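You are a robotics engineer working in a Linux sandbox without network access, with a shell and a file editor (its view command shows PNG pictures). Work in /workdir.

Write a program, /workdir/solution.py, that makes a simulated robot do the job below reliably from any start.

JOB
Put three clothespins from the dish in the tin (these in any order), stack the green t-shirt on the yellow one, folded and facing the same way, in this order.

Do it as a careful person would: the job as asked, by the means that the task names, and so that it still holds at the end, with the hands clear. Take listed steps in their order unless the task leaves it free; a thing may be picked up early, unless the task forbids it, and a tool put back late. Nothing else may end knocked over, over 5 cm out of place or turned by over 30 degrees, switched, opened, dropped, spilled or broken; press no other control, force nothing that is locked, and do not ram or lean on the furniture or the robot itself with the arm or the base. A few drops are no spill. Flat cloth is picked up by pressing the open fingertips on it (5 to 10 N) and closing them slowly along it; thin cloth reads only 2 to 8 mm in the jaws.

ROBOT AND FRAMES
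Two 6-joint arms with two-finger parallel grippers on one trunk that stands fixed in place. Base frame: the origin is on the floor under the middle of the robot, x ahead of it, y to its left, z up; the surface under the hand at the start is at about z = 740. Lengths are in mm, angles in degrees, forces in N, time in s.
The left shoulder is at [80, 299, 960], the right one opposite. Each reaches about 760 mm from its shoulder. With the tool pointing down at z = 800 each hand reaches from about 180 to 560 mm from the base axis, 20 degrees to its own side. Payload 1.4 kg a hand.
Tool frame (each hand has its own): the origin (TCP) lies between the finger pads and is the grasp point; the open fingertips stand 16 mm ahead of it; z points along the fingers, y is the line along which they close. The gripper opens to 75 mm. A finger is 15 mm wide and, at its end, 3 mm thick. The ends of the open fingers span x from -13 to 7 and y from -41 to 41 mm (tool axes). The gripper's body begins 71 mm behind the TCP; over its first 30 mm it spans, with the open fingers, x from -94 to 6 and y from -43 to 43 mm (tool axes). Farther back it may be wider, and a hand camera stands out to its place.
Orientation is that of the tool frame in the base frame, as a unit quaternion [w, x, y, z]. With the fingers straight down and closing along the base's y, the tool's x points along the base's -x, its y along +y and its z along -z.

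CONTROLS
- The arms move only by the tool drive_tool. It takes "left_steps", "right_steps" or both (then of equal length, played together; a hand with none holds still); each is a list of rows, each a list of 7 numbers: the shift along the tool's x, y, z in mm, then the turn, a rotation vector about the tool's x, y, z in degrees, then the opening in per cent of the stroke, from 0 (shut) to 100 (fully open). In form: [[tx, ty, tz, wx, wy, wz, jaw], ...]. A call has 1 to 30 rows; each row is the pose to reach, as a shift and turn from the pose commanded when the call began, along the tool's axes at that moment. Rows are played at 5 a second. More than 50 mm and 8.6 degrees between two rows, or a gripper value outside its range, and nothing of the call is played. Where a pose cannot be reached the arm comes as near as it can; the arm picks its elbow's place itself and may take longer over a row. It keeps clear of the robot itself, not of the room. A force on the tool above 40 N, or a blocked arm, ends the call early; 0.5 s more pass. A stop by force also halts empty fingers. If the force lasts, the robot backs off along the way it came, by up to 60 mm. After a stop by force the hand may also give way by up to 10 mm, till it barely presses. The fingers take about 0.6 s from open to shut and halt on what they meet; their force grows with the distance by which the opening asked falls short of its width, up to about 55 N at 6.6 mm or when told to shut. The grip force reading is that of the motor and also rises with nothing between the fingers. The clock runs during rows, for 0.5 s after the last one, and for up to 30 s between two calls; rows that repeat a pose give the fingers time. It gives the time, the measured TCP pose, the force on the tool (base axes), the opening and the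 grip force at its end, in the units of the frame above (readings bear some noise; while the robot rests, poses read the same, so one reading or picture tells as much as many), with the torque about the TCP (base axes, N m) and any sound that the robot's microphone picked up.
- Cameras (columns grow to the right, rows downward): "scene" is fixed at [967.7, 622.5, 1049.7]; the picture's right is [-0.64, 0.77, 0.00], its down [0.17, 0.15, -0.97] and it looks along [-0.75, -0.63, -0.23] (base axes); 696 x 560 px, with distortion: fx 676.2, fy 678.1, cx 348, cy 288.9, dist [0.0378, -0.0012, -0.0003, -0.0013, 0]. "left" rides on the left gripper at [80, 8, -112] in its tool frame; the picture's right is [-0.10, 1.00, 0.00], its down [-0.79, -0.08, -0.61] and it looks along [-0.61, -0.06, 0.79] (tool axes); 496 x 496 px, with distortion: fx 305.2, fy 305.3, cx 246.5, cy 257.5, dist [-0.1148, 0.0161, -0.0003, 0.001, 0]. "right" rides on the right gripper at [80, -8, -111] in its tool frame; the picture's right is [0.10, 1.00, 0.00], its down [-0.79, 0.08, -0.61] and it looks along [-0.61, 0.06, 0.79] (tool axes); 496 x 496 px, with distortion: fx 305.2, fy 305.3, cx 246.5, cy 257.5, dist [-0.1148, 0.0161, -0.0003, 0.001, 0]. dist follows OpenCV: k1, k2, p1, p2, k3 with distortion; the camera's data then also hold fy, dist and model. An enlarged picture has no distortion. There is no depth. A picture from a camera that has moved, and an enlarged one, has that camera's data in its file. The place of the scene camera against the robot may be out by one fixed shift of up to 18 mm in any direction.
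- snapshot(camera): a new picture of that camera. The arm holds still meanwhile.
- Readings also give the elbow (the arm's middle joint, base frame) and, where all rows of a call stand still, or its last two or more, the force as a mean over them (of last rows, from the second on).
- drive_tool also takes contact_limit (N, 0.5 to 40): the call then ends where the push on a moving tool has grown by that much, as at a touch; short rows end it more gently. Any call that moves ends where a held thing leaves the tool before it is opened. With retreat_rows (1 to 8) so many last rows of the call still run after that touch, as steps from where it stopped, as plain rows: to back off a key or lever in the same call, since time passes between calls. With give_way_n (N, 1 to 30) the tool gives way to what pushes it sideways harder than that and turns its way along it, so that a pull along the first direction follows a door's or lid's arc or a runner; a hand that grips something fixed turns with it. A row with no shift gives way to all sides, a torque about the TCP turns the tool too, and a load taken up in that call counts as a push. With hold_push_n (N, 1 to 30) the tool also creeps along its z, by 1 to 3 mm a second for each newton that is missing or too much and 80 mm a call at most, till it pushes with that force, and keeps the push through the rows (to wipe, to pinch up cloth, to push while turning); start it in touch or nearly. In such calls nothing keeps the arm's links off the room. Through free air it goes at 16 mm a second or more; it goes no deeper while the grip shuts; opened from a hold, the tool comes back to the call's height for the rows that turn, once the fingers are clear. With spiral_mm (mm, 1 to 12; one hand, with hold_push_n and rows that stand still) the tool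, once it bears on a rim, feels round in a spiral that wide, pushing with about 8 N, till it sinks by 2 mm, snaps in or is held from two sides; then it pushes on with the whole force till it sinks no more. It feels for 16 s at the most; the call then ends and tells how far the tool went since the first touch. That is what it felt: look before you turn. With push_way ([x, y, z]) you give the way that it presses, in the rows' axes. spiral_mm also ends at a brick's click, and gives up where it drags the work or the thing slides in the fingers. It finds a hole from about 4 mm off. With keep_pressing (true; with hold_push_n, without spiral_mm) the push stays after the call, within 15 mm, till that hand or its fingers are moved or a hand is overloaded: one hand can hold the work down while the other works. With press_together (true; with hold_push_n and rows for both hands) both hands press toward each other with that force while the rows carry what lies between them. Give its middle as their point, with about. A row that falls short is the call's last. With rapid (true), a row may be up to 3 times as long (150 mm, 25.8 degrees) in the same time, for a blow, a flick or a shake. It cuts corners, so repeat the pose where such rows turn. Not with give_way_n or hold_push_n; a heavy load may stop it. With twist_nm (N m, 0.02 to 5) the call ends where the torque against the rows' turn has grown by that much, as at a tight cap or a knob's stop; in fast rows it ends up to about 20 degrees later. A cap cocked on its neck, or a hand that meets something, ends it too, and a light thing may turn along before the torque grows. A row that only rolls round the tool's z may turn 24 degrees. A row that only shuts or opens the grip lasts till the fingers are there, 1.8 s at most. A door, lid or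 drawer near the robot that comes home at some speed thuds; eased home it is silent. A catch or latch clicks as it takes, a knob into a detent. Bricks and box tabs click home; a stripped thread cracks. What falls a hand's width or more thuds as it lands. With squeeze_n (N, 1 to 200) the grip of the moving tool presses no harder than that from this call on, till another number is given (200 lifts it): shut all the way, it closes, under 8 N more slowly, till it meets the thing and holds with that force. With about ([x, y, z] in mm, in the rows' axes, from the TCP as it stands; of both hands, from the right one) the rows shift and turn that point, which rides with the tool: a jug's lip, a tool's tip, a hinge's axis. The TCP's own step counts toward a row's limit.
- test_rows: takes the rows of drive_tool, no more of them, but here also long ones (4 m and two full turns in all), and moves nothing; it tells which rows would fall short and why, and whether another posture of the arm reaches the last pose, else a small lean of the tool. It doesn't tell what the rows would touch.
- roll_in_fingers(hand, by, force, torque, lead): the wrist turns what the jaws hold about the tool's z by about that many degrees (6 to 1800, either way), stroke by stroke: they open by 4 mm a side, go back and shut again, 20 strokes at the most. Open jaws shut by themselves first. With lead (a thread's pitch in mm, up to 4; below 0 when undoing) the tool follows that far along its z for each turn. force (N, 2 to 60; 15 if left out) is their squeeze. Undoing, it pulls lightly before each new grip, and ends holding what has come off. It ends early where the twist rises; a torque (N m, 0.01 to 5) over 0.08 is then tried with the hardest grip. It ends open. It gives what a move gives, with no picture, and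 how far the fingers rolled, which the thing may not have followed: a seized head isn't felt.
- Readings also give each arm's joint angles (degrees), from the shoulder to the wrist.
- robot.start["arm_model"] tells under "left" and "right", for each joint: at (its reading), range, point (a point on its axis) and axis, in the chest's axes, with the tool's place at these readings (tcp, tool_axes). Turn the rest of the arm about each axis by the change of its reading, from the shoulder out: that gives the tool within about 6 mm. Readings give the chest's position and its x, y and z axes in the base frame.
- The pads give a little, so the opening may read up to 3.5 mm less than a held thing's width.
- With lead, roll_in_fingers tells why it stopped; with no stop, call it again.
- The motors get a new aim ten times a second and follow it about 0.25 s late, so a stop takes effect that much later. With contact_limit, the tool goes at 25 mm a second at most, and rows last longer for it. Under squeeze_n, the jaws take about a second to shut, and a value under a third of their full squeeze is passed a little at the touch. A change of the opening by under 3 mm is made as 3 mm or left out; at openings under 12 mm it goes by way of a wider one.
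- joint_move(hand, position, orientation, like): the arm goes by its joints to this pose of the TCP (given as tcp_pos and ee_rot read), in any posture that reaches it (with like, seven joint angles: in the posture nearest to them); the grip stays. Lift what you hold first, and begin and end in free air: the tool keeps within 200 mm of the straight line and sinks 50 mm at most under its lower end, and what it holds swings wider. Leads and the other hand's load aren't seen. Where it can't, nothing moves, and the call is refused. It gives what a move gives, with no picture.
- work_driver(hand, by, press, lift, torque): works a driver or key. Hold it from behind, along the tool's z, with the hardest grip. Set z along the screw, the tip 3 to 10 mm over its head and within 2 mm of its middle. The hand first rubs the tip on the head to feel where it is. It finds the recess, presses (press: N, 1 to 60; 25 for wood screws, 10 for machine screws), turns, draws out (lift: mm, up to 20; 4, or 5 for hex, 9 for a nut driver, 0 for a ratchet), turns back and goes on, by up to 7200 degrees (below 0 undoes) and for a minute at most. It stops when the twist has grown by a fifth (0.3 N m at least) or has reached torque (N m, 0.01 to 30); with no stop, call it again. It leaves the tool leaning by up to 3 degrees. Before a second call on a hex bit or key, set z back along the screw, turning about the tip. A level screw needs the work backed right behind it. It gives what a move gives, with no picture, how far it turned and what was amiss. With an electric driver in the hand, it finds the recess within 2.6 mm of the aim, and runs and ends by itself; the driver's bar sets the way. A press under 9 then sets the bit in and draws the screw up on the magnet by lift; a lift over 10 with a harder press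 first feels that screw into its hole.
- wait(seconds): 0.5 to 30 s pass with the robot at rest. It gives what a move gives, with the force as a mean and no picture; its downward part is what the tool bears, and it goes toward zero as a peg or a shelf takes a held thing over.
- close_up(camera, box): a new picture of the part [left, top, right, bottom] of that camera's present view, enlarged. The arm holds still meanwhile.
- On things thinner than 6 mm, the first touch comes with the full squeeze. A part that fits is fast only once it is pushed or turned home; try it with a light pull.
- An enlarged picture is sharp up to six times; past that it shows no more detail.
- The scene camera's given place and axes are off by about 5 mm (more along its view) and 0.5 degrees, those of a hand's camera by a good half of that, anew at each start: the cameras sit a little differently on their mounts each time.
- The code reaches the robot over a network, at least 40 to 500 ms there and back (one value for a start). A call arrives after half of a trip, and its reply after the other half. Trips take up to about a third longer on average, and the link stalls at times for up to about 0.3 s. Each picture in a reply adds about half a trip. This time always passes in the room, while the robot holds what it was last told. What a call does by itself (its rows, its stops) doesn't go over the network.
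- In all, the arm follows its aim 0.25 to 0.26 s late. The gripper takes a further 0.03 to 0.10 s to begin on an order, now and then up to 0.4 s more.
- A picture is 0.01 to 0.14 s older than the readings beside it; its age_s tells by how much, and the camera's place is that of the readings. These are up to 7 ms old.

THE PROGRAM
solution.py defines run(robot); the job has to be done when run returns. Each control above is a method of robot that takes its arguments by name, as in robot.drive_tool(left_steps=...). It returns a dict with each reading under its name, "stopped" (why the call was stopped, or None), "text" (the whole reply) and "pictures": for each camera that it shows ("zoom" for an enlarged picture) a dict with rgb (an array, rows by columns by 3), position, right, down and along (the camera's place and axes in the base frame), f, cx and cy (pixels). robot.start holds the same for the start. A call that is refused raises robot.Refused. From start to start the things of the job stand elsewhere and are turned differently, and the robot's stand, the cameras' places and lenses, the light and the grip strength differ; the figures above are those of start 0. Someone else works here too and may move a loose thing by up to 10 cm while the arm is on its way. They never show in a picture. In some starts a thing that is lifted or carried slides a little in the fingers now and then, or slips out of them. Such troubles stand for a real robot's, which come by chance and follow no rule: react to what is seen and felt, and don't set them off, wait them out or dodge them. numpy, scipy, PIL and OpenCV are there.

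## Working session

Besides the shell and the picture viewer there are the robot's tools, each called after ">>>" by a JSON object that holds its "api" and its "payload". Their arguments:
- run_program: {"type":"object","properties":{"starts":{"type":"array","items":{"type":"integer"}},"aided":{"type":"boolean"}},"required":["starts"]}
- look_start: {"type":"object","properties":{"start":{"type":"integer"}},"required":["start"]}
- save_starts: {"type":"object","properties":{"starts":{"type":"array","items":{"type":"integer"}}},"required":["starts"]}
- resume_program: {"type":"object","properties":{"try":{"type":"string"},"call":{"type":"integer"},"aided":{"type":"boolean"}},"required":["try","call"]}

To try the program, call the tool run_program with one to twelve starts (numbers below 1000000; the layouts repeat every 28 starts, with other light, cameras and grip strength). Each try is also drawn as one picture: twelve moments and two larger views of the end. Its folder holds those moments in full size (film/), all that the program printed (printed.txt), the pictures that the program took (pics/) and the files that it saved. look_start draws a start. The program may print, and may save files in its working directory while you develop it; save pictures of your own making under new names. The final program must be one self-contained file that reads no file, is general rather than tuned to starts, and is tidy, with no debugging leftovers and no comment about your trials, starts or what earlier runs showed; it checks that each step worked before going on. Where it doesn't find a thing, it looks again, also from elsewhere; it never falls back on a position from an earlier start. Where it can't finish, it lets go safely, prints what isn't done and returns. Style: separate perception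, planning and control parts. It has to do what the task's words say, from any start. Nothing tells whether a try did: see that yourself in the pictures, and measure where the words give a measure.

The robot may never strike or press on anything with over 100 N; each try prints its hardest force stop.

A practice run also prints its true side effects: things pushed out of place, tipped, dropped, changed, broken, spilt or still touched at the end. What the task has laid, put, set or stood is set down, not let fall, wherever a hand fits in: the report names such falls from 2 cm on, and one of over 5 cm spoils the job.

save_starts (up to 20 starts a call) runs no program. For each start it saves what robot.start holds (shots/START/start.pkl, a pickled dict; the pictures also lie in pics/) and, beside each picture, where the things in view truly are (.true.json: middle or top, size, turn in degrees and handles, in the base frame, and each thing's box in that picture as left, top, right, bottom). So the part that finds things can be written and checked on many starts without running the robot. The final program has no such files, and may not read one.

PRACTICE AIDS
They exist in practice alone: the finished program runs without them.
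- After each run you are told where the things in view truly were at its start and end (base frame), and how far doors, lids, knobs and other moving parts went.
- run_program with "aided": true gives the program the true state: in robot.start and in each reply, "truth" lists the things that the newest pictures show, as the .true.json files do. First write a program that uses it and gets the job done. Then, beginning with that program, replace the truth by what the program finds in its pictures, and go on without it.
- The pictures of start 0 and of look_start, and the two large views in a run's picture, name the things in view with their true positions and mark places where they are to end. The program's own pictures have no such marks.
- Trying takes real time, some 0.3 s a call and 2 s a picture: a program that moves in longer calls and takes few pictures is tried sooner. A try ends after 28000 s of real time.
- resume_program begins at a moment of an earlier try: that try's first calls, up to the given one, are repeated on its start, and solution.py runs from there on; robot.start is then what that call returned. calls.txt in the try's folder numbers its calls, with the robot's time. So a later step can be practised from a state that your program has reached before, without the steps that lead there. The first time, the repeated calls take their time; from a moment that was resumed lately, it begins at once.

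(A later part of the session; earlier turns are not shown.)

```bash
cd /workdir; cat src/60_job*; cat /tmp/cr2.py
```

```text
# ----------------------------------------------------------------------------
# The job's steps
# ----------------------------------------------------------------------------

class PinJob:
    """Moves three pins into the tin."""

    COUNT = 3

    def __init__(self, worker):
        self.worker, self.arms, self.scene = worker, worker.arms, worker.scene
        self.taken = np.zeros((0, 2))   # the places in the tin that pins cover, along and across it

    def do(self):
        placed = 0
        for attempt in range(5 * self.COUNT):
            try:
                inside, misses = self.count(), attempt - placed
                pins = [] if min(inside, placed) >= self.COUNT else self.find_loose_pins(misses)
                if not pins:
                    break
                self.put_in(self.pick_up(pins[misses // 2 % len(pins)]))
                placed += 1
            except self.worker.troubles as trouble:
                print(f"Trying again: {trouble}.")
                self.back_off()
        else:
            inside = self.count()
        self.find_dish()
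        if inside < self.COUNT - (placed >= self.COUNT):
            raise Failure("not all three clothespins are seen in the tin")

    def view_over(self, spot):
        self.worker.make_room(["left"])
        return self.worker.view_from("left", at_height(spot - [42, 0], 965), 0, 0)

    def count(self):
        """How many pins are seen in the tin; a pin covers about 0.6 of its box."""
        view = self.view_over(self.scene.tin.middle)
        self.find_tin(view)
        self.taken = covered_in_tin(view, self.scene.tin)
        return round(len(self.taken) * CELL ** 2 / (0.6 * np.prod(PIN.size)))

    def loose_pins(self, view):
        return [pin for pin in find_pins(view) if self.scene.tin.distance(pin.middle) > 0]

    def find_loose_pins(self, misses):
        """Pins outside of the tin, nearest first; looks at the dish, after a miss from another place, and then all round it."""
        tin, dish = self.scene.tin.middle, self.scene.dish.middle
        for spot in (*((tin, dish) if misses % 2 else (dish, tin)), (tin + dish) / 2 - [0, 170], (tin + dish) / 2 + [0, 150]):
            loose = self.loose_pins(self.view_over(spot))
            if loose:
                break
        return sorted(loose, key=lambda pin: pin.middle[0])

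    def find_dish(self):
        """Brings the dish's place up to date; gripping pins may have dragged it."""
        known = self.scene.dish
        self.scene.dish = find_slab([self.view_over(known.middle)], "blue", DISH, around(known.middle, 140), 0.2) or known

    def find_tin(self, view):
        """Brings the tin's place up to date, with new views if it does not seem to be where it was."""
        known, hand = self.scene.tin, view.hand
        tin = find_container([view], TIN, around(known.middle, 130), 0.3)
        if tin is None or np.linalg.norm(tin.middle - known.middle) > 12 or abs(wrap(tin.yaw - known.yaw, 180)) > 10:
            views = []
            for offset, yaw in (((10, 70), -30), ((-40, 0), 0), ((10, -70), 30)):
                pose = looking(hand, at_height(known.middle + offset, 950), 0, yaw)
                self.arms.move({hand: [pose._replace(opening=self.arms.aim[hand].opening)]}, rest=STILL)
                views.append(self.worker.view(hand))
            tin = find_container(views, TIN, around(known.middle, 160), 0.55)
        if tin is None:
            raise Failure("the tin is not to be seen")
        self.scene.tin = tin._replace(yaw=known.yaw + wrap(tin.yaw - known.yaw, 180))

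    def pick_up(self, pin):
        """Grips a pin and carries it over the tin; gives the hand."""
        arms = self.arms
        hand, grip, pin = self.aim_at(pin)
        arms.move({hand: [shifted(grip, UP * 30)]})
        arms.move({hand: [shifted(grip, UP * -3)]}, speed=70, rest=1)
        rise = arms.point(hand)[2] - grip.point[2]
        if rise > 13:
            raise Failure("a finger came down on a clothespin")
        grip = shifted(grip, UP * max(rise - 0.5, -2), 0.0)
        arms.move({hand: [shifted(grip, grip.axes[:, 0] * (k % 2) * 1.5) for k in range(1, 9)]}, squeeze_n=30)
        over = shifted(self.worker.level(hand, plan_pin_place(hand, self.scene.tin, self.taken, 0)), UP * 76)
        lifted = shifted(grip, UP * (36 if self.scene.tin.distance(pin.middle) > 70 else 60))
        arms.move({hand: [lifted, lifted._replace(axes=over.axes)]}, speed=150)
        self.check_grip(hand)
        arms.move({hand: [over._replace(point=at_height(lifted.point, over.point[2])), over]}, speed=180, rest=STILL)
        return hand

    def put_in(self, hand):
        """Sets the held pin down in the tin; where it comes to rest too high, as on the rim, it is aimed anew."""
        arms = self.arms
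        for too_high in (4, 4, 12):
            view = self.worker.view(hand)
            self.find_tin(view)
            place = self.worker.level(hand, plan_pin_place(hand, self.scene.tin, self.taken, overhang_in_hand(view)))
            arms.move({hand: [shifted(place, UP * 58), shifted(place, UP * 20)]}, speed=110, rest=1)
            self.check_grip(hand)
            if arms.point(hand)[2] < place.point[2] + 26:
                arms.move({hand: [place]}, speed=50, rest=1)
            if arms.point(hand)[2] < place.point[2] + too_high:
                opening = arms.opening(hand) + 11
                arms.move({hand: [shifted(place, UP * dz, opening) for dz in (1.5, 0, 1.5, 25, 100)]}, squeeze_n=200)
                return
            arms.move({hand: [shifted(place, UP * 76)]}, speed=110, rest=STILL)
        raise Failure("the clothespin did not go into the tin")

    def aim_at(self, pin):
        """Hovers over a pin till a look from there finds it in its place; gives the hand, its grip and the pin.

        The hand keeps a little ahead, where its fingers hide nothing of the pin.
        """
        hand, grip = plan_pin_grip(pin, self.scene.tin, [])
        for _ in range(4):
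            self.worker.make_room([hand])
            seen = self.pins_from(hand, shifted(grip, UP * 95 - grip.axes[:, 0] * [30, 30, 0]), pin)
            if not seen:
                break
            hovering, expected, pin = hand, pin, seen[0]
            hand, grip = plan_pin_grip(pin, self.scene.tin, seen[1:])
            if hand == hovering and np.linalg.norm(pin.middle - expected.middle) < 25:
                return hand, self.worker.level(hand, self.aim_closely(hand, grip, pin)), pin
        raise Failure("a clothespin is not where it was")

    def aim_closely(self, hand, grip, pin):
        """The grip, corrected by a look along the fingers from close above, where there is room for one."""
        close = shifted(grip, grip.axes[:, 2] * -48, STROKE)
        if not is_free(hand, close, [self.scene.tin]):
            return grip
        self.arms.move({hand: [self.worker.level(hand, shifted(close, UP * 45))]})
        shifts = [other.middle - pin.middle for other in self.pins_from(hand, close, pin)]
        return shifted(grip, at_height(shifts[0], 0)) if shifts and np.linalg.norm(shifts[0]) < 25 else grip

    def pins_from(self, hand, step, pin):
        """The loose pins that the open hand sees from a step, the nearest to a pin first."""
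        self.arms.move({hand: [self.worker.level(hand, step._replace(opening=STROKE))]}, rest=STILL)
        return sorted(self.loose_pins(self.worker.view(hand)), key=lambda other: np.linalg.norm(other.middle - pin.middle))

    def check_grip(self, hand):
        if not 6 < self.arms.opening(hand) < 27:
            raise Failure("the hand holds no clothespin")

    def back_off(self):
        """Sets down a pin that is still held, on the free table, and lifts the hands."""
        arms = self.arms
        for hand in self.worker.holders():
            spot = np.array([self.scene.tin.middle[0] + 60, self.scene.lane()[1] - 60])
            down = self.worker.level(hand, tips_at(spot, TABLE_Z + 4, tool_axes(bearing(hand, spot))))
            arms.move({hand: [arms.step(hand, UP * 70), shifted(down, UP * 90), down]}, speed=100)
        arms.move({hand: [arms.step(hand, UP * dz, max(arms.opening(hand), 30))
                          for dz in (2, 0, max(900 - arms.aim[hand].point[2], 2))] for hand in HANDS}, squeeze_n=200)


# A fold along the shirt: where it lies, how far its flap is drawn toward the collar, and how the hand goes about it.
SideFold = namedtuple("SideFold", "half_width back opening inset rise sweep")


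class ShirtJob:
    """Spreads the green shirt face down, folds it and lays it on the pile."""

    CORNER_FOLD = SideFold(half_width=76, back=0, opening=28, inset=6, rise=0.9, sweep=22)
    SLEEVE_FOLD = SideFold(half_width=88, back=30, opening=36, inset=12, rise=0.65, sweep=45)
    HEM_SHORT = 103.0   # the strip's length less the way of the hands that fold it
    MOST_STEPS, MOST_FOLDS = 75, 5
    STEPS_FOR_A_FOLD = 28   # a stack is not taken apart with fewer steps left

    def __init__(self, worker):
        self.worker, self.arms, self.scene = worker, worker.arms, worker.scene
        self.bed, self.hem_spot, self.home = plan_bed(self.scene), plan_hem_spot(self.scene), None
        self.holds, self.pick_ups, self.folds = [], 0, 0

    def do(self):
        troubles_in_a_row = 0
        for steps_left in range(self.MOST_STEPS, 0, -1):
            try:
                self.return_pile()
                shirt, afresh = self.worker.look_at_shirt(), troubles_in_a_row >= 2
                flat = None if afresh else self.ready_to_fold(shirt)
                if flat is None:
                    self.spread(shirt, afresh)
                else:
                    self.holds = []
                    self.fold_hem(self.fold_sides(shirt, flat), flat.yaw)
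                    fault = self.stack(flat.yaw)
                    if fault is None or self.folds >= self.MOST_FOLDS or steps_left < self.STEPS_FOR_A_FOLD:
                        break
                    print(f"Folding again: {fault}.")
                troubles_in_a_row = 0
            except self.worker.troubles as trouble:
                print(f"Trying again: {trouble}.")
                troubles_in_a_row += 1
                self.worker.recover()
        else:
            fault = "the green t-shirt is not folded and stacked"
        self.return_pile()
        if fault is not None:
            raise Failure(fault)

    # Spreading

    def ready_to_fold(self, shirt):
        """The shirt's place if it lies flat and face down on its bed, else None."""
        flat, misfit = fit_flat(shirt, 0, (self.bed.yaw,))
        body_misfit = fit_flat(shirt, 270, (flat.yaw,))[1]
        patience = 1 + 0.15 * max(self.holds.count("hem") - 1, 0)
        on_bed = abs(flat.yaw - self.bed.yaw) < 12 and np.linalg.norm(flat.collar - self.bed.collar) < 50
        if on_bed and misfit < 10 * patience and body_misfit < 7 * patience and shirt.print_area() < 500:
            return flat
        return None

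    def spread(self, shirt, afresh):
        """Lifts the shirt by the best hold that it offers and lays it out; starts afresh where that leads nowhere."""
        worker, bed = self.worker, self.bed
        hold = None if afresh else plan_hold(shirt, self.scene, self.holds[-1] if self.holds else None)
        name, wishes = hold or (None, None)
        if name is None or len(self.holds) >= 10 and name != "hem" or self.holds[-3:] == [name] * 3:
            name, wishes = None, plan_pick_up(shirt, self.scene, self.pick_ups % 3)
            self.holds, self.pick_ups = [], self.pick_ups + 1
        self.holds.append(name)
        middle = np.array([470.0, np.clip(self.scene.lane_middle(), -70, 70)])
        if len(wishes) == 1:
            (holder, wish), = wishes.items()
            worker.hang_up(holder, wish, shirt)
            length = worker.take_lowest(holder)
            gap = np.clip(0.75 * length, 200, 330)
            worker.carry_abreast([(middle, 1270, gap, 80, 80)])
            worker.lay_toward(worker.stretch(middle, 1270, max(gap, length - 20), 80, 80), 310, 320, roll=80)
        elif name == "hem":
            worker.pinch(wishes, shirt)
            worker.lift(bed.place(260, 0), 220)
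            worker.carry_abreast([(bed.place(110, 0), 1190, 220, 45)])
            gap = worker.stretch(bed.place(110, 0), 1190, 235, 45)
            if gap < 318:
                worker.lay_away(gap, bed)
            else:
                self.holds[-1] = "side"
                worker.lay_toward(gap, 310, 320)
        else:
            worker.pinch(wishes, shirt)
            worker.lift(middle, 260)
            worker.carry_abreast([(middle, 1250, 280, 75)])
            gap = worker.stretch(middle, 1250, 300, 75)
            worker.lay_toward(gap, *((300, 305, self.hem_spot) if name == "sleeves" else (310, 320)))

    # Folding

    def fold_sides(self, shirt, flat):
        """Folds in the corners of the hem, then the sleeves, which those folds draw toward the hem; gives the strip."""
        along, across = flat.axes()
        hem = shirt.edge(shirt.section(flat.place(370, 0), across)[0], along) - along * 22
        for hand in HANDS:
            self.fold_in(hand, shirt, flat, hem, self.CORNER_FOLD)
        shirt = self.worker.look_at_shirt()
        neck = flat.place(0, find_neck(shirt, flat))
        chest = hem + unit(neck - hem) * 283
        chest += across * ((neck - chest) @ across) / 2
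        for hand in HANDS:
            self.fold_in(hand, shirt, flat, chest, self.SLEEVE_FOLD)
        return self.fold_in_again(flat, hem, chest)

    def fold_in_again(self, flat, hem, chest):
        """Looks at the strip, and folds in a corner or a sleeve that lies open."""
        along, across = flat.axes()
        strip = self.worker.look_at_shirt(TABLE_Z + 10)
        for _ in range(2):
            changed = False
            for hand in HANDS:
                tip = strip.tip(across * SIDE[hand])
                ahead = min((tip - hem) @ along, 0)
                middle = hem + (chest - hem) * ahead / ((chest - hem) @ along)
                fold = self.CORNER_FOLD._replace(back=ahead) if ahead > -130 else self.SLEEVE_FOLD._replace(back=0)
                if (tip - middle) @ across * SIDE[hand] > fold.half_width + 42:
                    self.fold_in(hand, strip, flat, middle, fold)
                    changed = True
            if not changed:
                break
            strip = self.worker.look_at_shirt(TABLE_Z + 10)
        return strip

    def fold_in(self, hand, shirt, flat, middle, fold):
        """Folds in the edge that lies abreast of a place on the shirt's middle line; a look at the strip checks it later."""
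        along, outward = flat.axes() * [[1], [SIDE[hand]]]
        wish = Wish(shirt.edge(middle, outward) - outward * fold.inset, -outward, 60, fold.opening, flat.yaw, 25)
        try:
            travel = 2 * ((self.worker.pinch({hand: wish}, shirt)[hand] - middle) @ outward - fold.half_width) - 16
            self.worker.fold_over({hand: -outward * max(travel, 30)}, fold.rise, 6, fold.sweep, fold.opening * 2 / 3,
                                  last_shift=-along * fold.back)
        except self.worker.troubles as trouble:
            print(f"A side may lie open: {trouble}.")
            self.worker.recover()

    def fold_hem(self, strip, yaw):
        """Folds the strip's hem up to the middle of its shoulders."""
        worker, along, across = self.worker, heading(yaw), heading(yaw + 90)
        box = strip.box(yaw)
        (chest, width), (hem, _) = (strip.section(box.place(share * box.size[0], 0), across) for share in (-0.3, 0.42))
        if not (150 < width < 215 and box.size[1] < 235 and box.size[0] > 380):
            raise Failure("the t-shirt's sides are not folded in")
        outward = {hand: unit(along + across * SIDE[hand]) for hand in HANDS}
        spots = worker.pinch({hand: Wish(strip.tip(way) - way * 20, -unit(along + way), 56, 46.0, yaw - SIDE[hand] * 55, 10,
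                                         (45, 48, 51, 42, 39)) for hand, way in outward.items()}, strip, 10)
        deeper = {hand: np.clip(box.size[0] / 2 - 20 - box.local(spot)[0], 0, 20) for hand, spot in spots.items()}
        worker.fold_over({hand: unit(chest - hem) * (box.size[0] - self.HEM_SHORT - 2 * deeper[hand]) for hand in HANDS},
                         0.65, 14, 45, 24.0, {hand: tool_axes(yaw - SIDE[hand] * 80, 36) for hand in HANDS})

    # Stacking

    def stack(self, yaw):
        """Lays the packet on the pile; tells what is not neat about it there, or gives None."""
        packet = self.worker.look_at_shirt(TABLE_Z + 15)
        spots, length = self.find_fold(packet, yaw)
        if self.fetch_pile(np.linalg.norm(spots["left"] - spots["right"]), length):
            packet = self.worker.look_at_shirt(TABLE_Z + 15)
            spots, length = self.find_fold(packet, yaw)
        self.turn_onto_pile(packet, spots, yaw, length)
        self.folds += 1
        return self.check_stack()

    def find_fold(self, packet, yaw):
        """The two places at which to take the packet's fold, and the packet's length."""
        along, across = heading(yaw), heading(yaw + 90)
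        middle, width = packet.section(packet.edge(packet.middle, along) - along * 30, across)
        length = packet.box(yaw).size[0]
        if not (135 < width < 220 and 195 < length < 262):
            raise Failure("the t-shirt is not folded to size")
        gap = max(width - 38, 118)
        return {hand: packet.edge(middle + across * SIDE[hand] * gap / 2, along) - along * 12 for hand in HANDS}, length

    def fetch_pile(self, gap, length):
        """Finds the pile and slides it within reach; tells whether it had to be slid."""
        for pushes in range(4):
            self.find_pile()
            shift = plan_pile_shift(self.scene.pile, gap - 10, length)
            if not shift.any():
                return pushes > 0
            self.worker.push_pile(shift + unit(shift) * 10)
        raise Failure("the pile does not come within reach")

    def return_pile(self):
        """Slides the pile back to where it stood; tells whether it had to be slid."""
        way_home = np.zeros(2) if self.home is None else self.home - self.scene.pile.middle
        if abs(way_home @ self.scene.pile.axes()[1]) < 20:
            return False
        self.worker.push_pile(way_home + unit(way_home) * 2)
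        return True

    def views_of_pile(self):
        self.worker.make_room(["right"])
        pile = self.scene.pile
        return [self.worker.view_from("right", at_height(pile.place(along, across), z), 0, pile.yaw + yaw)
                for along, across, z, yaw in ((-75, 0, 1000, 0), (40, 70, 970, -25), (110, 0, 930, 0), (40, -70, 970, 25))]

    def find_pile(self):
        pile = find_slab(self.views_of_pile(), "yellow", PILE, around(self.scene.pile.middle, 200), 0.3)
        if pile is None:
            raise Failure("the yellow t-shirt is not to be seen")
        self.scene.pile = pile
        if self.home is None:
            self.home = pile.middle

    def turn_onto_pile(self, packet, spots, yaw, length):
        """Lifts the packet by the corners of its fold, and lays it on the pile with its front up."""
        worker, pile = self.worker, self.scene.pile
        inward = {hand: heading(yaw - 90 * SIDE[hand]) for hand in HANDS}
        spots = worker.pinch({hand: Wish(spots[hand], way, 16, 50.0, angle_of(way), 0, FOLD_LEANS)
                              for hand, way in inward.items()}, packet, 15)
        middle, gap = (spots["left"] + spots["right"]) / 2, np.linalg.norm(spots["left"] - spots["right"])
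        worker.carry_both([hold_fold(middle - heading(yaw) * back, TABLE_Z + height, yaw, gap)
                           for back, height in ((35, 90), (100, 190), (135, 255), (115, 305))], speed=150)
        worker.set_down(plan_lay_on_pile(pile, gap, length), 120)
        worker.let_go({hand: -heading(pile.yaw) * 22 for hand in HANDS}, 30.0)

    def look_at_stack(self):
        views = self.views_of_pile()
        shirt = find_shirt(views, self.scene.pile.top + 12)
        if shirt is None or self.scene.pile.distance(shirt.middle) > 0:
            raise Failure("the green t-shirt is not on the pile")
        return shirt, views

    def check_stack(self):
        """Tells what is not neat about the stack, or gives None; a pile that was fetched is slid home and checked again.

        The first folds have to keep well within the limits.
        """
        limit = 0.68 + 0.06 * self.folds
        shirt, views = self.look_at_stack()
        edges = (edge_error(shirt, self.scene.pile, views) / NEAT_WITHIN, "does not lie on the pile's edges")
        offset = self.scene.pile.middle - shirt.middle
        share, fault = max(edges, *shape_faults(shirt, self.scene.pile.yaw))
        for _ in range(3):
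            if share > limit or not self.return_pile():
                break
            shirt, _ = self.look_at_stack()
            self.scene.pile = self.scene.pile._replace(middle=shirt.middle + offset)
            share, fault = max(shape_faults(shirt, self.scene.pile.yaw))
        return f"the green t-shirt {fault}" if share > limit else None


def run(robot):
    worker = Worker(robot)
    try:
        worker.survey()
    except worker.troubles as trouble:
        print(f"Nothing is done: {trouble}.")
        return
    for job in (PinJob, ShirtJob):
        try:
            job(worker).do()
        except worker.troubles as trouble:
            print(f"Not done: {trouble}.")
            worker.recover()
    try:
        worker.make_room([])
    except worker.troubles as trouble:
        print(f"The hands are not clear: {trouble}.")
import sys; __name__='x'; exec(open('tools/measure.py').read())
data={}
for f in ('/tmp/cr1.pkl','/tmp/cr2.pkl'): data.update(pickle.load(open(f,'rb')))
ims=[];L=[]
for s,(vd,yaw) in data.items():
    views=[]
    for d in vd: v=View.__new__(View); v.__dict__.update(d); views.append(v)
    sh=find_shirt(views,794); box=sh.box(yaw)
    front=(sh.depth>14)&(box.local(GRID)[...,0]<box.size[0]/2-60)
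    out=[];tot=np.zeros(front.shape)
    for v in views:
        light=np.log(v.colours()[2]+0.02)
        dark=cv2.morphologyEx(light,cv2.MORPH_BLACKHAT,disc(4))*shrunk(v.mask('green'),5)
        m=from_above(v,dark,800)*front; tot=np.maximum(tot,m)
        out.append([int((m>t).sum()*4) for t in (0.12,0.2,0.3)])
    print(s,out)
    c=grid_cells(box.middle).astype(int); ims.append(cv2.resize(np.uint8(np.clip(tot*600+front*20,0,255))[c[1]-70:c[1]+70,max(c[0]-70,0):c[0]+70][::-1,::-1],(210,210))); L.append(s)
mont(ims,'v/cr.png',8,1.0,L)
```

```bash
cd /workdir; cat src/35_things.py | sed -n 90,170p; grep -n "def plan_pile_shift" -A28 src/40_plan.py; grep -n "def push_pile" -A40 src/55_skills.py; grep -n "def plan_pile_push" -A25 src/40_plan.py
```

```text
    """The pins that make up one red patch, the one that lies the most apart first."""
    def fit(pin):
        distance = pin.distance(cells)
        return (distance == 0).sum() - 0.3 * ((distance > 0) & (distance < 6)).sum()

    pins = []
    while 150 < len(cells) < 1500 and len(pins) < 3:
        pins.append(max((PIN._replace(middle=cell, yaw=yaw) for cell in cells[::5] for yaw in range(0, 180, 6)), key=fit))
        cells = cells[pins[-1].distance(cells) > 4]
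    return pins


def overhang_in_hand(view):
    """How far the middle of a held pin lies from the fingers toward the camera, by the end that shows between them."""
    along = np.arange(0.0, -75, -0.5)
    points = np.stack(np.broadcast_arrays(along[:, None], np.arange(-14, 15), TIP_AHEAD / 2), -1)
    red = sample(view, view.colours()[0] > 0.27, points @ view.axes.T + view.point).sum(1) >= 2
    ends = along[~red & (along < -15)]
    return np.clip(ends[0] + 45, -22, 22) if len(ends) else 0.0


def covered_in_tin(view, tin):
    """The cells of the tin, along and across it, that a view from above shows red."""
    return tin.local(GRID[(from_above(view, view.mask("red"), PIN.top - 4) > 0.5) & (tin.distance(GRID) == 0)])


def shape_faults(shirt, yaw):
    """What may be amiss with the folded shirt itself, each with its share of what is still neat."""
    box = min((shirt.box(yaw + more) for more in range(-10, 11)), key=lambda box: np.prod(box.size))
    along, across = box.local(GRID[shirt.emblem].mean(0)) if shirt.emblem.any() else box.size
    collar_off = max(abs(box.size[0] / 2 - along - PRINT_BELOW_COLLAR) / 25, abs(across) / 21)
    return [(np.abs(box.size - np.array(PILE_SIZE)).max() / NEAT_WITHIN, "is not folded to the pile's size"),
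            (max(shirt.jutting(box.yaw) / NEAT_JUT, (1 - shirt.area / np.prod(box.size)) / 0.2), "is not square"),
            ((PRINT_AREA - shirt.print_area()) / 1150, "is not smooth"),
            (collar_off, "does not show its collar in the middle")]


def edge_error(shirt, pile, views):
    """How far the folded shirt's edges lie from the pile's at the most, as it was found and as it still shows."""
    box = shirt.box(pile.yaw)
    offset, excess = pile.local(box.middle) - [PILE_MIDDLE, 0], box.size - np.array(PILE_SIZE)
    (yellow,), _ = vote(views, lambda view: [view.mask("yellow")], pile.top - 4)
    bare = box.distance(GRID[shrunk(yellow > 0.6, 3) & (pile.distance(GRID) < 120)])
    return max((np.abs(offset) + np.abs(excess) / 2).max(), np.percentile(bare, 90) if len(bare) > 100 else 0)


class Scene:
    """Where the things stand on the table."""

    def __init__(self, views):
        self.calibration = Calibration(views)
        self.tin = find_container(views, TIN, WORKTOP, 1.0)
        self.dish = find_slab(views, "blue", DISH, WORKTOP, 0.4)
        self.pile = find_slab(views, "yellow", PILE, WORKTOP, 0.3)
        behind = ((560 if self.pile is None else self.pile.middle[0] + 266, -640), (920, 640))
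        self.basket = find_container(views, BASKET, behind, 0.3)

    def missing(self):
        return [name for name in ("tin", "dish", "pile") if getattr(self, name) is None]

    def obstacles(self, z=TABLE_Z):
        """What fingers at some height keep off: the things, with some room round them, and the drop at the table's edge."""
        pile = self.pile._replace(middle=self.pile.place(PILE_MIDDLE, 0), size=np.add(PILE_SIZE, (0, 3)))
        tin = self.tin._replace(size=np.add(self.tin.size, 8), top=self.tin.top + 6)
        basket = self.basket and self.basket._replace(size=np.add(self.basket.size, 12), top=self.basket.top + 6)
        near, _, yaw = self.calibration.table
        drop = Box([near, 0] - heading(yaw) * 204, yaw, (400, 1600), TABLE_Z)
        return [box for box in (tin, self.dish, pile, basket, drop) if box is not None and box.top >= z]

    def lane(self):
        """The right and the left bound of the free table between pile and tin."""
        return self.pile.corners()[:, 1].max() + 10, self.tin.corners()[:, 1].min() - 5

    def lane_middle(self):
        return float(np.mean(self.lane()))


279:def plan_pile_shift(pile, gap, length):
280-    """The shift toward the lane that brings the pile within the reach of both hands."""
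281-    for distance in range(0, 260, 5):
282-        shift = heading(93) * distance
283-        try:
284-            for steps in plan_lay_on_pile(pile._replace(middle=pile.middle + shift), gap, length):
285-                for hand, step in steps.items():
286-                    within_reach(hand, step.point, step.axes, (0,))
287-        except Failure:
288-            continue
289-        return shift
290-    raise Failure("the pile is out of reach")
291-
292-
166:    def push_pile(self, shift):
167-        """Slides the pile sideways with the open fingers of the right hand."""
168-        hand, box = "right", self.scene.pile
169-        way = box.axes()[1] * np.sign(shift @ box.axes()[1])
170-        start = box.middle - way * (box.size[1] / 2 + 7)
171-        stops = (start - way * 35, start + shift)
172-        poses = (tool_axes(angle_of(-way), lean) for lean in range(-8, 40, 2))
173-        axes = next((axes for axes in poses if all(is_free(hand, tips_at(stop, TABLE_Z + 8, axes), []) for stop in stops)), None)
174-        if axes is None:
175-            raise Failure("the pile is out of reach")
176-
177-        def at(spot, height):
178-            return self.level(hand, tips_at(spot, TABLE_Z + height, axes, STROKE))
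179-
180-        self.make_room([hand])
181-        self.arms.move({hand: [at(stops[0], 190), at(stops[0], 60)]})
182-        self.arms.move({hand: [at(stops[0], 8), at(start - way * 5, 8), at(stops[1], 8)]}, speed=70, rest=1)
183-        self.arms.move({hand: [at(stops[1] - way * 25, 10), at(stops[1] - way * 30, 190)]})
184-        self.scene.pile = box._replace(middle=box.middle + shift)
185-
186-    # Cloth in the air
187-
188-    def abreast(self, middle, z, gap, lean, roll=0.0, yaw=0.0):
189-        """Steps for both shut hands, side by side; roll turns them toward each other."""
190-        return {hand: holding(hand, at_height(middle + heading(yaw + 90) * SIDE[hand] * gap / 2, z), lean, SIDE[hand] * roll)
191-                for hand in HANDS}
192-
193-    def carry_abreast(self, stations, **options):
194-        self.carry_both([self.abreast(*station) for station in stations], **options)
195-
196-    def lift(self, middle, gap):
197-        """Raises both pinches clear of the table and brings the hands abreast."""
198-        goals = self.abreast(middle, 1000, gap, 30)
199-        ways = {hand: at_height(goals[hand].point - self.arms.aim[hand].point, 0) for hand in HANDS}
200-        self.carry({hand: [self.arms.step(hand, way * 0.03 + UP * 45), self.arms.step(hand, way * 0.3 + UP * 110), goals[hand]]
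201-                    for hand, way in ways.items()})
202-
203-    def stretch(self, middle, z, gap, lean, roll=0.0):
204-        """Draws the hands apart till the cloth holds them back; gives the gap at which it is just taut."""
205-        while gap < 560:
206-            self.carry_abreast([(middle, z, gap, lean, roll)])
```

```bash
cd /workdir; cat src/00_head.py; grep -n "def colours" -B2 -A25 src/20_view.py; grep -n "def from_above" -A16 src/*.py | head -40; grep -n "def shrunk" -A4 src/[0-9]*.py;  grep -n "def disc" -A4 src/[0-9]*.py; cat tools/dry.py; ls; ls runs* | tail -5
```

```text
"""Puts three clothespins in the tin, then spreads, folds and stacks the green t-shirt.

Parts: geometry, perception, planning, control, and the job's steps.
Lengths are in mm and angles in degrees, in the robot's base frame.
"""
from collections import namedtuple
from itertools import permutations, product

import cv2
import numpy as np
from scipy.ndimage import map_coordinates
from scipy.optimize import least_squares
from scipy.spatial.transform import Rotation

HANDS = ("left", "right")
OTHER = {"left": "right", "right": "left"}
SIDE = {"left": 1.0, "right": -1.0}
TABLE_Z = 740.0
TIP_AHEAD = 16.0        # fingertips ahead of the TCP
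STROKE = 75.0           # widest opening of a gripper
UP = np.array([0.0, 0.0, 1.0])

Step = namedtuple("Step", "point axes opening")


class Failure(Exception):
    """A step that could not be done."""


72-        return np.median(smooth[wood], axis=0)
73-
74:    def colours(self):
75-        """Redness, blueness and brightness of each pixel, measured against the table top."""
76-        if self._colours is None:
77-            if self.table_colour is None:
78-                self.table_colour = self.find_table_colour()
79-            shade = (cv2.GaussianBlur(self.rgb.astype(np.float32), (0, 0), 0.8) + 4) / self.table_colour
80-            self._colours = np.log(shade[..., 0] / shade[..., 1]), np.log(shade[..., 2] / shade[..., 1]), shade[..., 1]
81-        return self._colours
82-
83-    def mask(self, colour):
84-        red, blue, light = self.colours()
85-        found = {
86-            "green": lambda: (red < -0.24) & (blue < 0.12),
87-            "red": lambda: red > 0.5,
88-            "blue": lambda: (red < -0.2) & (blue > 0.22) & (light > 0.33),
89-            "yellow": lambda: (blue < -0.3) & (red > -0.1) & (red < 0.12 - 0.12 * blue) & (light > 0.4),
90-            "wood": lambda: (np.abs(red) < 0.12) & (blue > -0.25) & (blue < 0.13) & (light > 0.45),
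91-        }[colour]()
92-        return found & self.clear
93-
94-
95-def sample(view, image, points):
96-    """The values that a picture or mask has where the view shows some points; 0 outside of it."""
97-    pixels = np.round(view.pixels(points)).astype(int)
98-    inside = np.all((pixels >= 0) & (pixels < image.shape[::-1]), axis=-1)
99-    inside &= (points - view.position) @ view.frame[:, 2] > 30
src/30_ground.py:24:def from_above(view, image, z):
src/30_ground.py-25-    """A picture or mask laid on the grid, as if all that it shows lay at one height."""
src/30_ground.py-26-    points = np.dstack([GRID, np.full(GRID.shape[:2], z)])
src/30_ground.py-27-    pixels = view.pixels(points).astype(np.float32)
src/30_ground.py-28-    pixels[(points - view.position) @ view.frame[:, 2] < 30] = -9
src/30_ground.py-29-    return cv2.remap(image.astype(np.float32), pixels[..., 0], pixels[..., 1], cv2.INTER_LINEAR)
src/30_ground.py-30-
src/30_ground.py-31-
src/30_ground.py-32-def vote(views, masks, z):
src/30_ground.py-33-    """For each cell of the grid, the share of the views that have it in each of their masks, and whether any shows it.
src/30_ground.py-34-
src/30_ground.py-35-    The nearest cameras count the most.
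src/30_ground.py-36-    """
src/30_ground.py-37-    votes, seen = 0, 0
src/30_ground.py-38-    for view in views:
src/30_ground.py-39-        layers = from_above(view, np.dstack([view.clear, *masks(view)]), z)
src/30_ground.py-40-        weight = (layers[..., 0] > 0.99) * np.exp(-np.linalg.norm(GRID - view.position[:2], axis=-1) / 70)
src/20_view.py:120:def shrunk(mask, radius):
src/20_view.py-121-    return cv2.erode(mask.astype(np.uint8), disc(radius)) > 0
src/20_view.py-122-
src/20_view.py-123-
src/20_view.py-124-def outline_of(mask):
src/20_view.py:111:def disc(radius):
src/20_view.py-112-    size = 2 * int(round(radius)) + 1
src/20_view.py-113-    return cv2.getStructuringElement(cv2.MORPH_ELLIPSE, (size, size))
src/20_view.py-114-
src/20_view.py-115-
"""kinematic dry run of the whole job on the saved layouts, with scripted perception"""
__name__='x'; exec(open('/workdir/tools/scenes.py').read())
import traceback
exec(open("/workdir/tools/armpts.py").read())
st=pickle.load(open('/workdir/shots/1/start.pkl','rb'))
class Fake:
    class Refused(Exception): pass
    def __init__(s):
        s.start=st; s.r=dict(st); s.t=0; s.limit=470; s.w=18; s.P={h:(np.array(st[h+'_tcp_pos'],float),Rotation.from_quat(np.roll(st[h+'_ee_rot'],-1)).as_matrix()) for h in HANDS}
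    def drive_tool(s,**kw):
        r=dict(s.r); n=len(kw.get('left_steps') or kw['right_steps']); track={h:[s.P[h]]*n for h in HANDS}
        who='/'.join([f.name for f in traceback.extract_stack() if f.name not in('move','_play','drive_tool','carry','carry_abreast','carry_both')][-2:])
        for h in HANDS:
            rows=kw.get(h+'_steps')
            if rows is None: continue
            assert 1<=len(rows)<=30 and len(rows)==n; p,R=s.P[h]; a,B=np.zeros(3),np.eye(3); track[h]=[]
            for w in rows:
                b,C=np.array(w[:3]),twist(w[3:6]); k=3 if kw.get('rapid') else 1
                assert np.linalg.norm(b-a)<=50*k and np.linalg.norm(twist_between(B,C))<=8.6*k,who; a,B=b,C
                if not reachable(h,p+R@a,R@B,-1): print('  edge',who,h,p+R@a,joint_angles(h,p+R@a,R@B))
                track[h].append((p+R@a,R@B))
            s.P[h]=(p+R@a,R@B); r[h+'_ee_rot']=list(np.roll(Rotation.from_matrix(R@B).as_quat(),1)); r[h+'_grip_width']=max(s.w,w[6]*.75)
        best=999; hit=set()
        gaps=[np.linalg.norm(arm_points('left',Step(*L,0))[:,None]-arm_points('right',Step(*Rr,0)),axis=-1).min() for L,Rr in zip(track['left'],track['right']) if joint_angles('left',*L) is not None and joint_angles('right',*Rr) is not None]
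        if min(gaps)<160: print('  arms',who,round(min(gaps)))
        for L,Rr in zip(track['left'],track['right']):
            A,B=hand_points(Step(*L,40)),hand_points(Step(*Rr,40)); best=min(best,np.linalg.norm(A[::3,None]-B[::3],axis=-1).min())
            for P in (A,B):
                for b in s.scene.obstacles():
                    if np.any((b.distance(P)==0)&(P[:,2]<b.top)): hit.add(int(b.size[0]))
        if best<35: print('  near',who,round(best))
        if hit and not any(k in who for k in('do/mv','push','turn_onto')): print('  hit',who,hit)
        for h in HANDS: r[h+'_tcp_pos']=list(s.P[h][0])
        g=r['left_tcp_pos'][1]-r['right_tcp_pos'][1]
        if 'stretch' in who and g>s.limit: r['left_tcp_pos'][1]-=g-s.limit
        s.t+=n/5+.8; r['time_s']=round(s.t,1); r['stopped']=None; s.r=r; return r
def poly(pts,emblem=False):
    m=cv2.fillPoly(np.zeros(GRID.shape[:2],np.uint8),[np.round(grid_cells(np.array(pts,float))).astype(np.int32)],1)>0
    return Silhouette(m,m&emblem,m&False)
class V:
    def __init__(s,h): s.hand=h
Worker.view=lambda s,h:V(h)
def vf(s,h,*a): s.arms.move({h:[looking(h,*a)]},rest=1); return V(h)
Worker.view_from=vf
def main(s):
    global find_pins,find_container,covered_in_tin,lowest_height,lowest_corner,find_slab,find_shirt
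    global find_neck; find_neck=lambda *a:0; f=Fake(); w=Worker(f); sc=w.scene=f.scene=scene_of(s); y=sc.lane_middle(); bed=plan_bed(sc)
    for pair in FIRST_VIEWPOINTS+MORE_VIEWPOINTS: w.arms.move({h:[looking(h,*p)] for h,p in zip(HANDS,pair)})
    pins=[PIN._replace(middle=sc.dish.place(k*52,0),yaw=sc.dish.yaw+90) for k in(-1,0,1)]
    find_slab=lambda *a:None; find_pins=lambda v:list(pins); ShirtJob.check_stack=lambda j:(j.views_of_pile(),None)[1]; find_container=lambda *a:sc.tin; covered_in_tin=lambda *a:np.zeros((210*(3-len(pins)),2))
    om=PinJob.put_in; globals()['overhang_in_hand']=lambda v:-10.
    def mv(j,p): om(j,p); pins.pop(0)
    PinJob.put_in=mv; PinJob(w).do(); PinJob.put_in=om; t1=f.t; f.w=4
    L=iter([500]*9); cur=[0]
    def lowest_height(v,h): cur[0]=cur[0] or next(L); return h[2]-cur[0]
    def lowest_corner(v,h,z,d): c=cur[0]; cur[0]=0; f.limit=c-20; return h-[0,0,c-20]
    R=lambda a,b,c:[bed.place(*q) for q in((a,c),(b,c),(b,-c),(a,-c))]
    e=min(480,sc.lane()[1]-sc.lane()[0]-60)/2+20
    e=min(e,235); diag=lambda g:poly([(310,bed.place(85,0)[1]+e),(310,bed.place(85,0)[1]-e),bed.place(390,60*g)])
    fl=lambda yaw,e=False:poly(Flat(np.array([500.,np.clip(y,-60,60)])-heading(yaw)*212,yaw).outline(),e)
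    heap=poly([(490,y)+95*heading(a) for a in range(0,360,30)])
    U=poly([bed.place(*q) for q in((70,200),(110,152),(350,146),(350,-146),(110,-152),(70,-200))])
    strip=poly([bed.place(*q) for q in((0,92),(200,92),(425,78),(425,-78),(200,-92),(0,-92))]); hs=plan_hem_spot(sc)
    U=poly([hs+q for q in((-260,200),(-220,152),(0,146),(0,-146),(-220,-152),(-260,-200))]); F=poly(bed.outline())
    seq=[(heap,470),(diag(1),470),(diag(-1),430),(fl(90,True),480),(poly(bed.outline(),True),470),(fl(-90,True),480),(diag(-1),400),(U,290),(F,0),(F,0),(strip,0),(poly(R(0,225,88)),0),(poly(R(0,225,88)),0)]
    Silhouette.shift_in=lambda *a:np.zeros(3)
    def look(s,z=0):
        for x,height,lean in((290,1060,8),(480,1050,22)): s.arms.move({h:[looking(h,(x,y+SIDE[h]*135,height),lean,0)] for h in HANDS})
        sil,f.limit=seq.pop(0); return sil
    Worker.look_at_shirt=look
    find_slab=lambda *a:sc.pile; find_shirt=lambda *a:poly(sc.pile.corners(),True)
    op2=Worker.pinch
    def pinch(s,W,*a):
        P={h:plan_pinch(h,q,sc) for h,q in W.items()}
        if any(p is None or p.cost>110 for p in P.values()): print('  pinch',sys._getframe(1).f_code.co_name,j.holds,{h:p and (p.spot,p.cost) for h,p in P.items()})
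        return op2(s,W,*a)
    Worker.pinch=pinch
    j=ShirtJob(w); H=[]; w.troubles=()
    try:
        oh=j.spread; j.spread=lambda *q:(oh(*q),H.append(j.holds[-1])); j.do(); w.make_room([])
    except Failure: print(traceback.format_exc()[-500:])
    Worker.pinch=op2; print('start',s,'pins',round(t1),'all',round(f.t),H)
for s in map(int,sys.argv[1:]) if sys.argv[1:] else sorted(S): main(s)
exp
pics
runs
shots
solution.py
src
start0
tools
v
033_start83
033_start85
033_start87
033_start88
033_start92
```

```bash
cd /workdir; ls runs/033_start82; cat runs/033_start82/printed.txt | head -30; cat tools/measure.py; cat tools/ends.py; sed -n 1,60p src/35_things.py; grep -n "class Silhouette" -A40 src/30_ground.py
```

```text
calls.txt
film
film.png
pics
printed.txt
solution.py
Trying again: the hand holds no clothespin.
Folding again: the green t-shirt is not square.
Folding again: the green t-shirt is not square.
Folding again: the green t-shirt is not square.
Folding again: the green t-shirt is not square.
"""measure.py RUN...: neatness of the last stack of clean runs, and the last view of the tin"""
exec(open('/workdir/tools/load.py').read())
st=pickle.load(open('/workdir/shots/0/start.pkl','rb')) if os.path.exists('/workdir/shots/0/start.pkl') else pickle.load(open('/workdir/shots/1/start.pkl','rb'))
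MOUNT={}
for h in HANDS:
    p=st['pictures'][h]; A=Rotation.from_quat(np.roll(st[h+'_ee_rot'],-1)).as_matrix()
    MOUNT[h]=(A.T@np.column_stack([p['right'],p['down'],p['along']]),(np.array(p['position'])-st[h+'_tcp_pos'])@A)
def files(R): return [f for f in sorted(glob.glob(R+'/pics/*.png'),key=lambda f:int(os.path.basename(f).split('_')[0])) if not os.path.basename(f).startswith('000')]
def mk(f):
    h='left' if 'left' in f else 'right'; p=json.load(open(f[:-3]+'json')); p['rgb']=cv2.imread(f)[...,::-1].copy()
    A=Rotation.from_matrix(np.column_stack([p['right'],p['down'],p['along']])@MOUNT[h][0].T).as_matrix(); P=np.array(p['position'])-A@MOUNT[h][1]
    q=joint_angles(h,P,A); v=View(h,p,P,A,q if q is not None else np.zeros(6),75.); v.n=int(os.path.basename(f).split('_')[0]); return v
def scene_from(R):
    F=files(R); return Scene([mk(f) for f in F[:12]]),F
if __name__=='__main__':
  ims=[];L=[];tins=[]
  for R in sys.argv[2:]:
    sc,F=scene_from(R); views=[sc.calibration.refine([mk(f)])[0] for f in [f for f in F if 'right' in f][-4:]]
    sh=find_shirt(views,794); box=min((sh.box(sc.pile.yaw+m) for m in range(-14,15)),key=lambda b:np.prod(b.size))
    fs=shape_faults(sh,sc.pile.yaw)
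    print(R[-7:],'size',box.size,'mid',box.middle,'yaw',round(box.yaw),'jut',round(sh.jutting(box.yaw),1),'fill',round(sh.area/np.prod(box.size),2),'print',sh.print_area(),box.local(GRID[sh.emblem].mean(0)),np.array([100*s for s,_ in fs]).round(),flush=True)
    im=ortho(views,794); cv2.polylines(im,[grid_cells(box.corners()).astype(np.int32)],True,(255,255,255),1); c=grid_cells(box.middle).astype(int)
    ims.append(cv2.resize(im[c[1]-80:c[1]+80,max(c[0]-80,0):c[0]+80][::-1,::-1],(400,400),interpolation=cv2.INTER_CUBIC)); L.append(R.split('start')[1])
    for f in [f for f in F if 'left' in f][::-1]:
        p=json.load(open(f[:-3]+'json'))
        if np.linalg.norm(np.array(p['position'][:2])-sc.tin.middle)<230 and p['along'][2]<-0.55:
            v=sc.calibration.apply(mk(f)); pts=at_height(sc.tin.middle,760)+np.array([[a,b,0] for a in(-50,0,50) for b in(-50,0,50)])
            if sample(v,v.clear,pts).all():
                u,w=v.pixels(at_height(sc.tin.middle,760)).astype(int); im=cv2.copyMakeBorder(cv2.imread(f),90,90,90,90,0)[w+10:w+170,u+10:u+170]
                tins.append(cv2.resize(im[::-1,::-1],(260,260),interpolation=cv2.INTER_CUBIC)); L[-1]+=f' ({v.n})'; break
  mont(ims,sys.argv[1]+'_top.png',3,1.0,L); mont(tins,sys.argv[1]+'_tin.png',6,1.0,L)
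"""ends.py out RUN...: the last views of the stack (clean runs)"""
import sys,glob,cv2,re,json,os,numpy as np; sys.path.insert(0,'/workdir/tools'); from mont import mont
ims=[];L=[]
for R in sys.argv[2:]:
    F=sorted(glob.glob(R+'/pics/*_right.png'),key=lambda f:int(os.path.basename(f).split('_')[0]))[-4:]
    for f in F:
        im=cv2.imread(f); r,g,b=[im[...,k].astype(float)+4 for k in (2,1,0)]
        m=(g>1.12*r)&(g>1.15*b); m=cv2.morphologyEx(m.astype(np.uint8),cv2.MORPH_OPEN,np.ones((7,7)))
        ys,xs=np.nonzero(m); cx,cy=(xs.min()+xs.max())//2,(ys.min()+ys.max())//2; h=int(max(np.ptp(xs),np.ptp(ys))*.62)
        im=cv2.copyMakeBorder(im,300,300,300,300,cv2.BORDER_CONSTANT)[cy+300-h:cy+300+h,cx+300-h:cx+300+h]
        ims.append(cv2.resize(im[::-1,::-1],(400,400),interpolation=cv2.INTER_CUBIC)); L.append(R.split('start')[1])
mont(ims,sys.argv[1],4,1.0,L)
# ----------------------------------------------------------------------------
# Perception: tin, dish, pins, pile and basket
# ----------------------------------------------------------------------------

TIN = Box(None, None, (127.0, 107.0), TABLE_Z + 45)
DISH = Box(None, None, (168.0, 108.0), TABLE_Z + 8)
PIN = Box(None, None, (78.0, 18.0), TABLE_Z + 20)
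PILE = Box(None, None, (203.0, 178.0), TABLE_Z + 42)    # from the fold to the shoulders
PILE_MIDDLE, PILE_SIZE = 10.0, (229.0, 189.0)           # of the whole pile, along from the middle of that box
BASKET = Box(None, None, (324.0, 254.0), TABLE_Z + 100)
WORKTOP = ((220, -620), (680, 620))
NEAT_WITHIN, NEAT_JUT = 25.0, 15.0                      # how far a neat fold may be off the pile, and may stick out
PRINT_AREA, PRINT_BELOW_COLLAR = 3200.0, 149.0          # of the red print on a smooth shirt


def edge_field(view, z, image, where):
    """Strength and doubled direction of an image's edges, as complex numbers on the grid."""
    layers = cv2.GaussianBlur(from_above(view, np.dstack([where, image]), z), (0, 0), 0.6)
    slope = np.gradient(layers[..., 1:], axis=0) + 1j * np.gradient(layers[..., 1:], axis=1)
    strength = np.sqrt((np.abs(slope) ** 2).sum(-1)) + 1e-6
    return (slope ** 2).sum(-1) / strength / (strength + 0.08) * shrunk(layers[..., 0] > 0.99, 1)


def fit_outline(field, shape, region):
    """The box whose sides run along the most edges, and the mean strength of these."""
    length, width = shape.size
    along, across = (np.linspace(-0.4 * size, 0.4 * size, int(size / 2)) for size in shape.size)
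    sides = np.array([(s * length / 2, t, 1) for s in (-1, 1) for t in across]
                     + [(t, s * width / 2, -1) for s in (-1, 1) for t in along])
    reach = int(np.hypot(length, width) / 2 / CELL) + 1
    allowed = np.all((GRID >= region[0]) & (GRID <= region[1]), axis=-1)
    window = tuple(slice(max(cells.min() - reach, 0), cells.max() + reach) for cells in np.nonzero(allowed))
    field = cv2.GaussianBlur(np.dstack([field.real, field.imag])[window].astype(np.float32), (0, 0), 1.0)

    def best_place(yaw):
        kernel = np.zeros((2 * reach + 1,) * 2, np.float32)
        cells = np.round(sides[:, :2] @ [heading(yaw), heading(yaw + 90)] / CELL).astype(int) + reach
        np.add.at(kernel, tuple(cells.T), sides[:, 2] / len(sides))
        facing = cv2.transform(field, heading(2 * yaw)[None])
        scores = cv2.filter2D(facing, -1, kernel, borderType=cv2.BORDER_CONSTANT) * allowed[window]
        return float(scores.max()), yaw, int(scores.argmax())

    _, yaw, _ = max(best_place(yaw) for yaw in range(0, 180, 4))
    fit, yaw, cell = max(best_place(yaw + more) for more in np.arange(-3, 3.1, 0.75))
    return shape._replace(middle=GRID[window].reshape(-1, 2)[cell], yaw=wrap(yaw, 180)), fit


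def find_container(views, shape, region, least_fit):
    """An open, plain-coloured container, by the edges that the views show at the height of its rim."""
    field = 0
    for view in views:
        coloured = sum(view.mask(colour) for colour in ("green", "red", "yellow", "blue"))
        plain = view.clear & ~grown(shrunk(coloured, 1), 3)
        field = field + edge_field(view, shape.top - 1, np.log(view.rgb + 8.0), plain)
    box, fit = fit_outline(field, shape, region)
    return box if fit > least_fit else None


def find_slab(views, colour, shape, region, least_fit):
    """A flat, oblong thing, by the outline of its colour."""
55:class Silhouette:
56-    """The shirt on the grid, with its red print and the cells that no view showed."""
57-
58-    def __init__(self, mask, emblem, unseen):
59-        self.mask, self.emblem, self.unseen = mask, emblem, unseen
60-        self.area = mask.sum() * CELL ** 2
61-        self.middle = GRID[mask].mean(0)
62-        self.outline = grid_points(outline_of(mask))
63-        inner, outer = (cv2.distanceTransform(np.uint8(part), cv2.DIST_L2, 5) for part in (mask, ~mask))
64-        self.depth = cv2.GaussianBlur((inner - outer) * CELL, (0, 0), 1.5).astype(float)
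65-
66-    def tip(self, direction):
67-        """The outline's farthest point in a direction."""
68-        return self.outline[(self.outline @ direction).argmax()]
69-
70-    def inside(self, tip, distance):
71-        """The place that lies deepest in the cloth at some distance from a tip."""
72-        ring = tip + distance * np.array([heading(a) for a in range(0, 360, 5)])
73-        return ring[grid_values(self.depth, ring).argmax()]
74-
75-    def edge(self, start, way):
76-        """Where a line from a place on the shirt leaves it."""
77-        line = start + way * np.arange(300)[:, None]
78-        on_cloth = line[grid_values(self.mask, line)]
79-        if not len(on_cloth):
80-            raise Failure("the t-shirt does not lie as it should")
81-        return on_cloth[-1]
82-
83-    def section(self, start, way):
84-        """The middle and the length of the shirt's cut along a line."""
85-        ends = [self.edge(start, way * side) for side in (1, -1)]
86-        return np.mean(ends, axis=0), float(np.linalg.norm(ends[0] - ends[1]))
87-
88-    def distances(self, points):
89-        """How far inside of the outline some places lie."""
90-        return map_coordinates(self.depth, grid_cells(points).T[::-1], order=1, mode="nearest")
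91-
92-    def jutting(self, yaw):
93-        """How far the outline stands out, at the most, from the four sides of the oblong that it follows best."""
94-        def beyond(direction):
95-            out, sideways = ((GRID[self.mask] - self.middle) @ heading(direction + more) for more in (0, 90))
```

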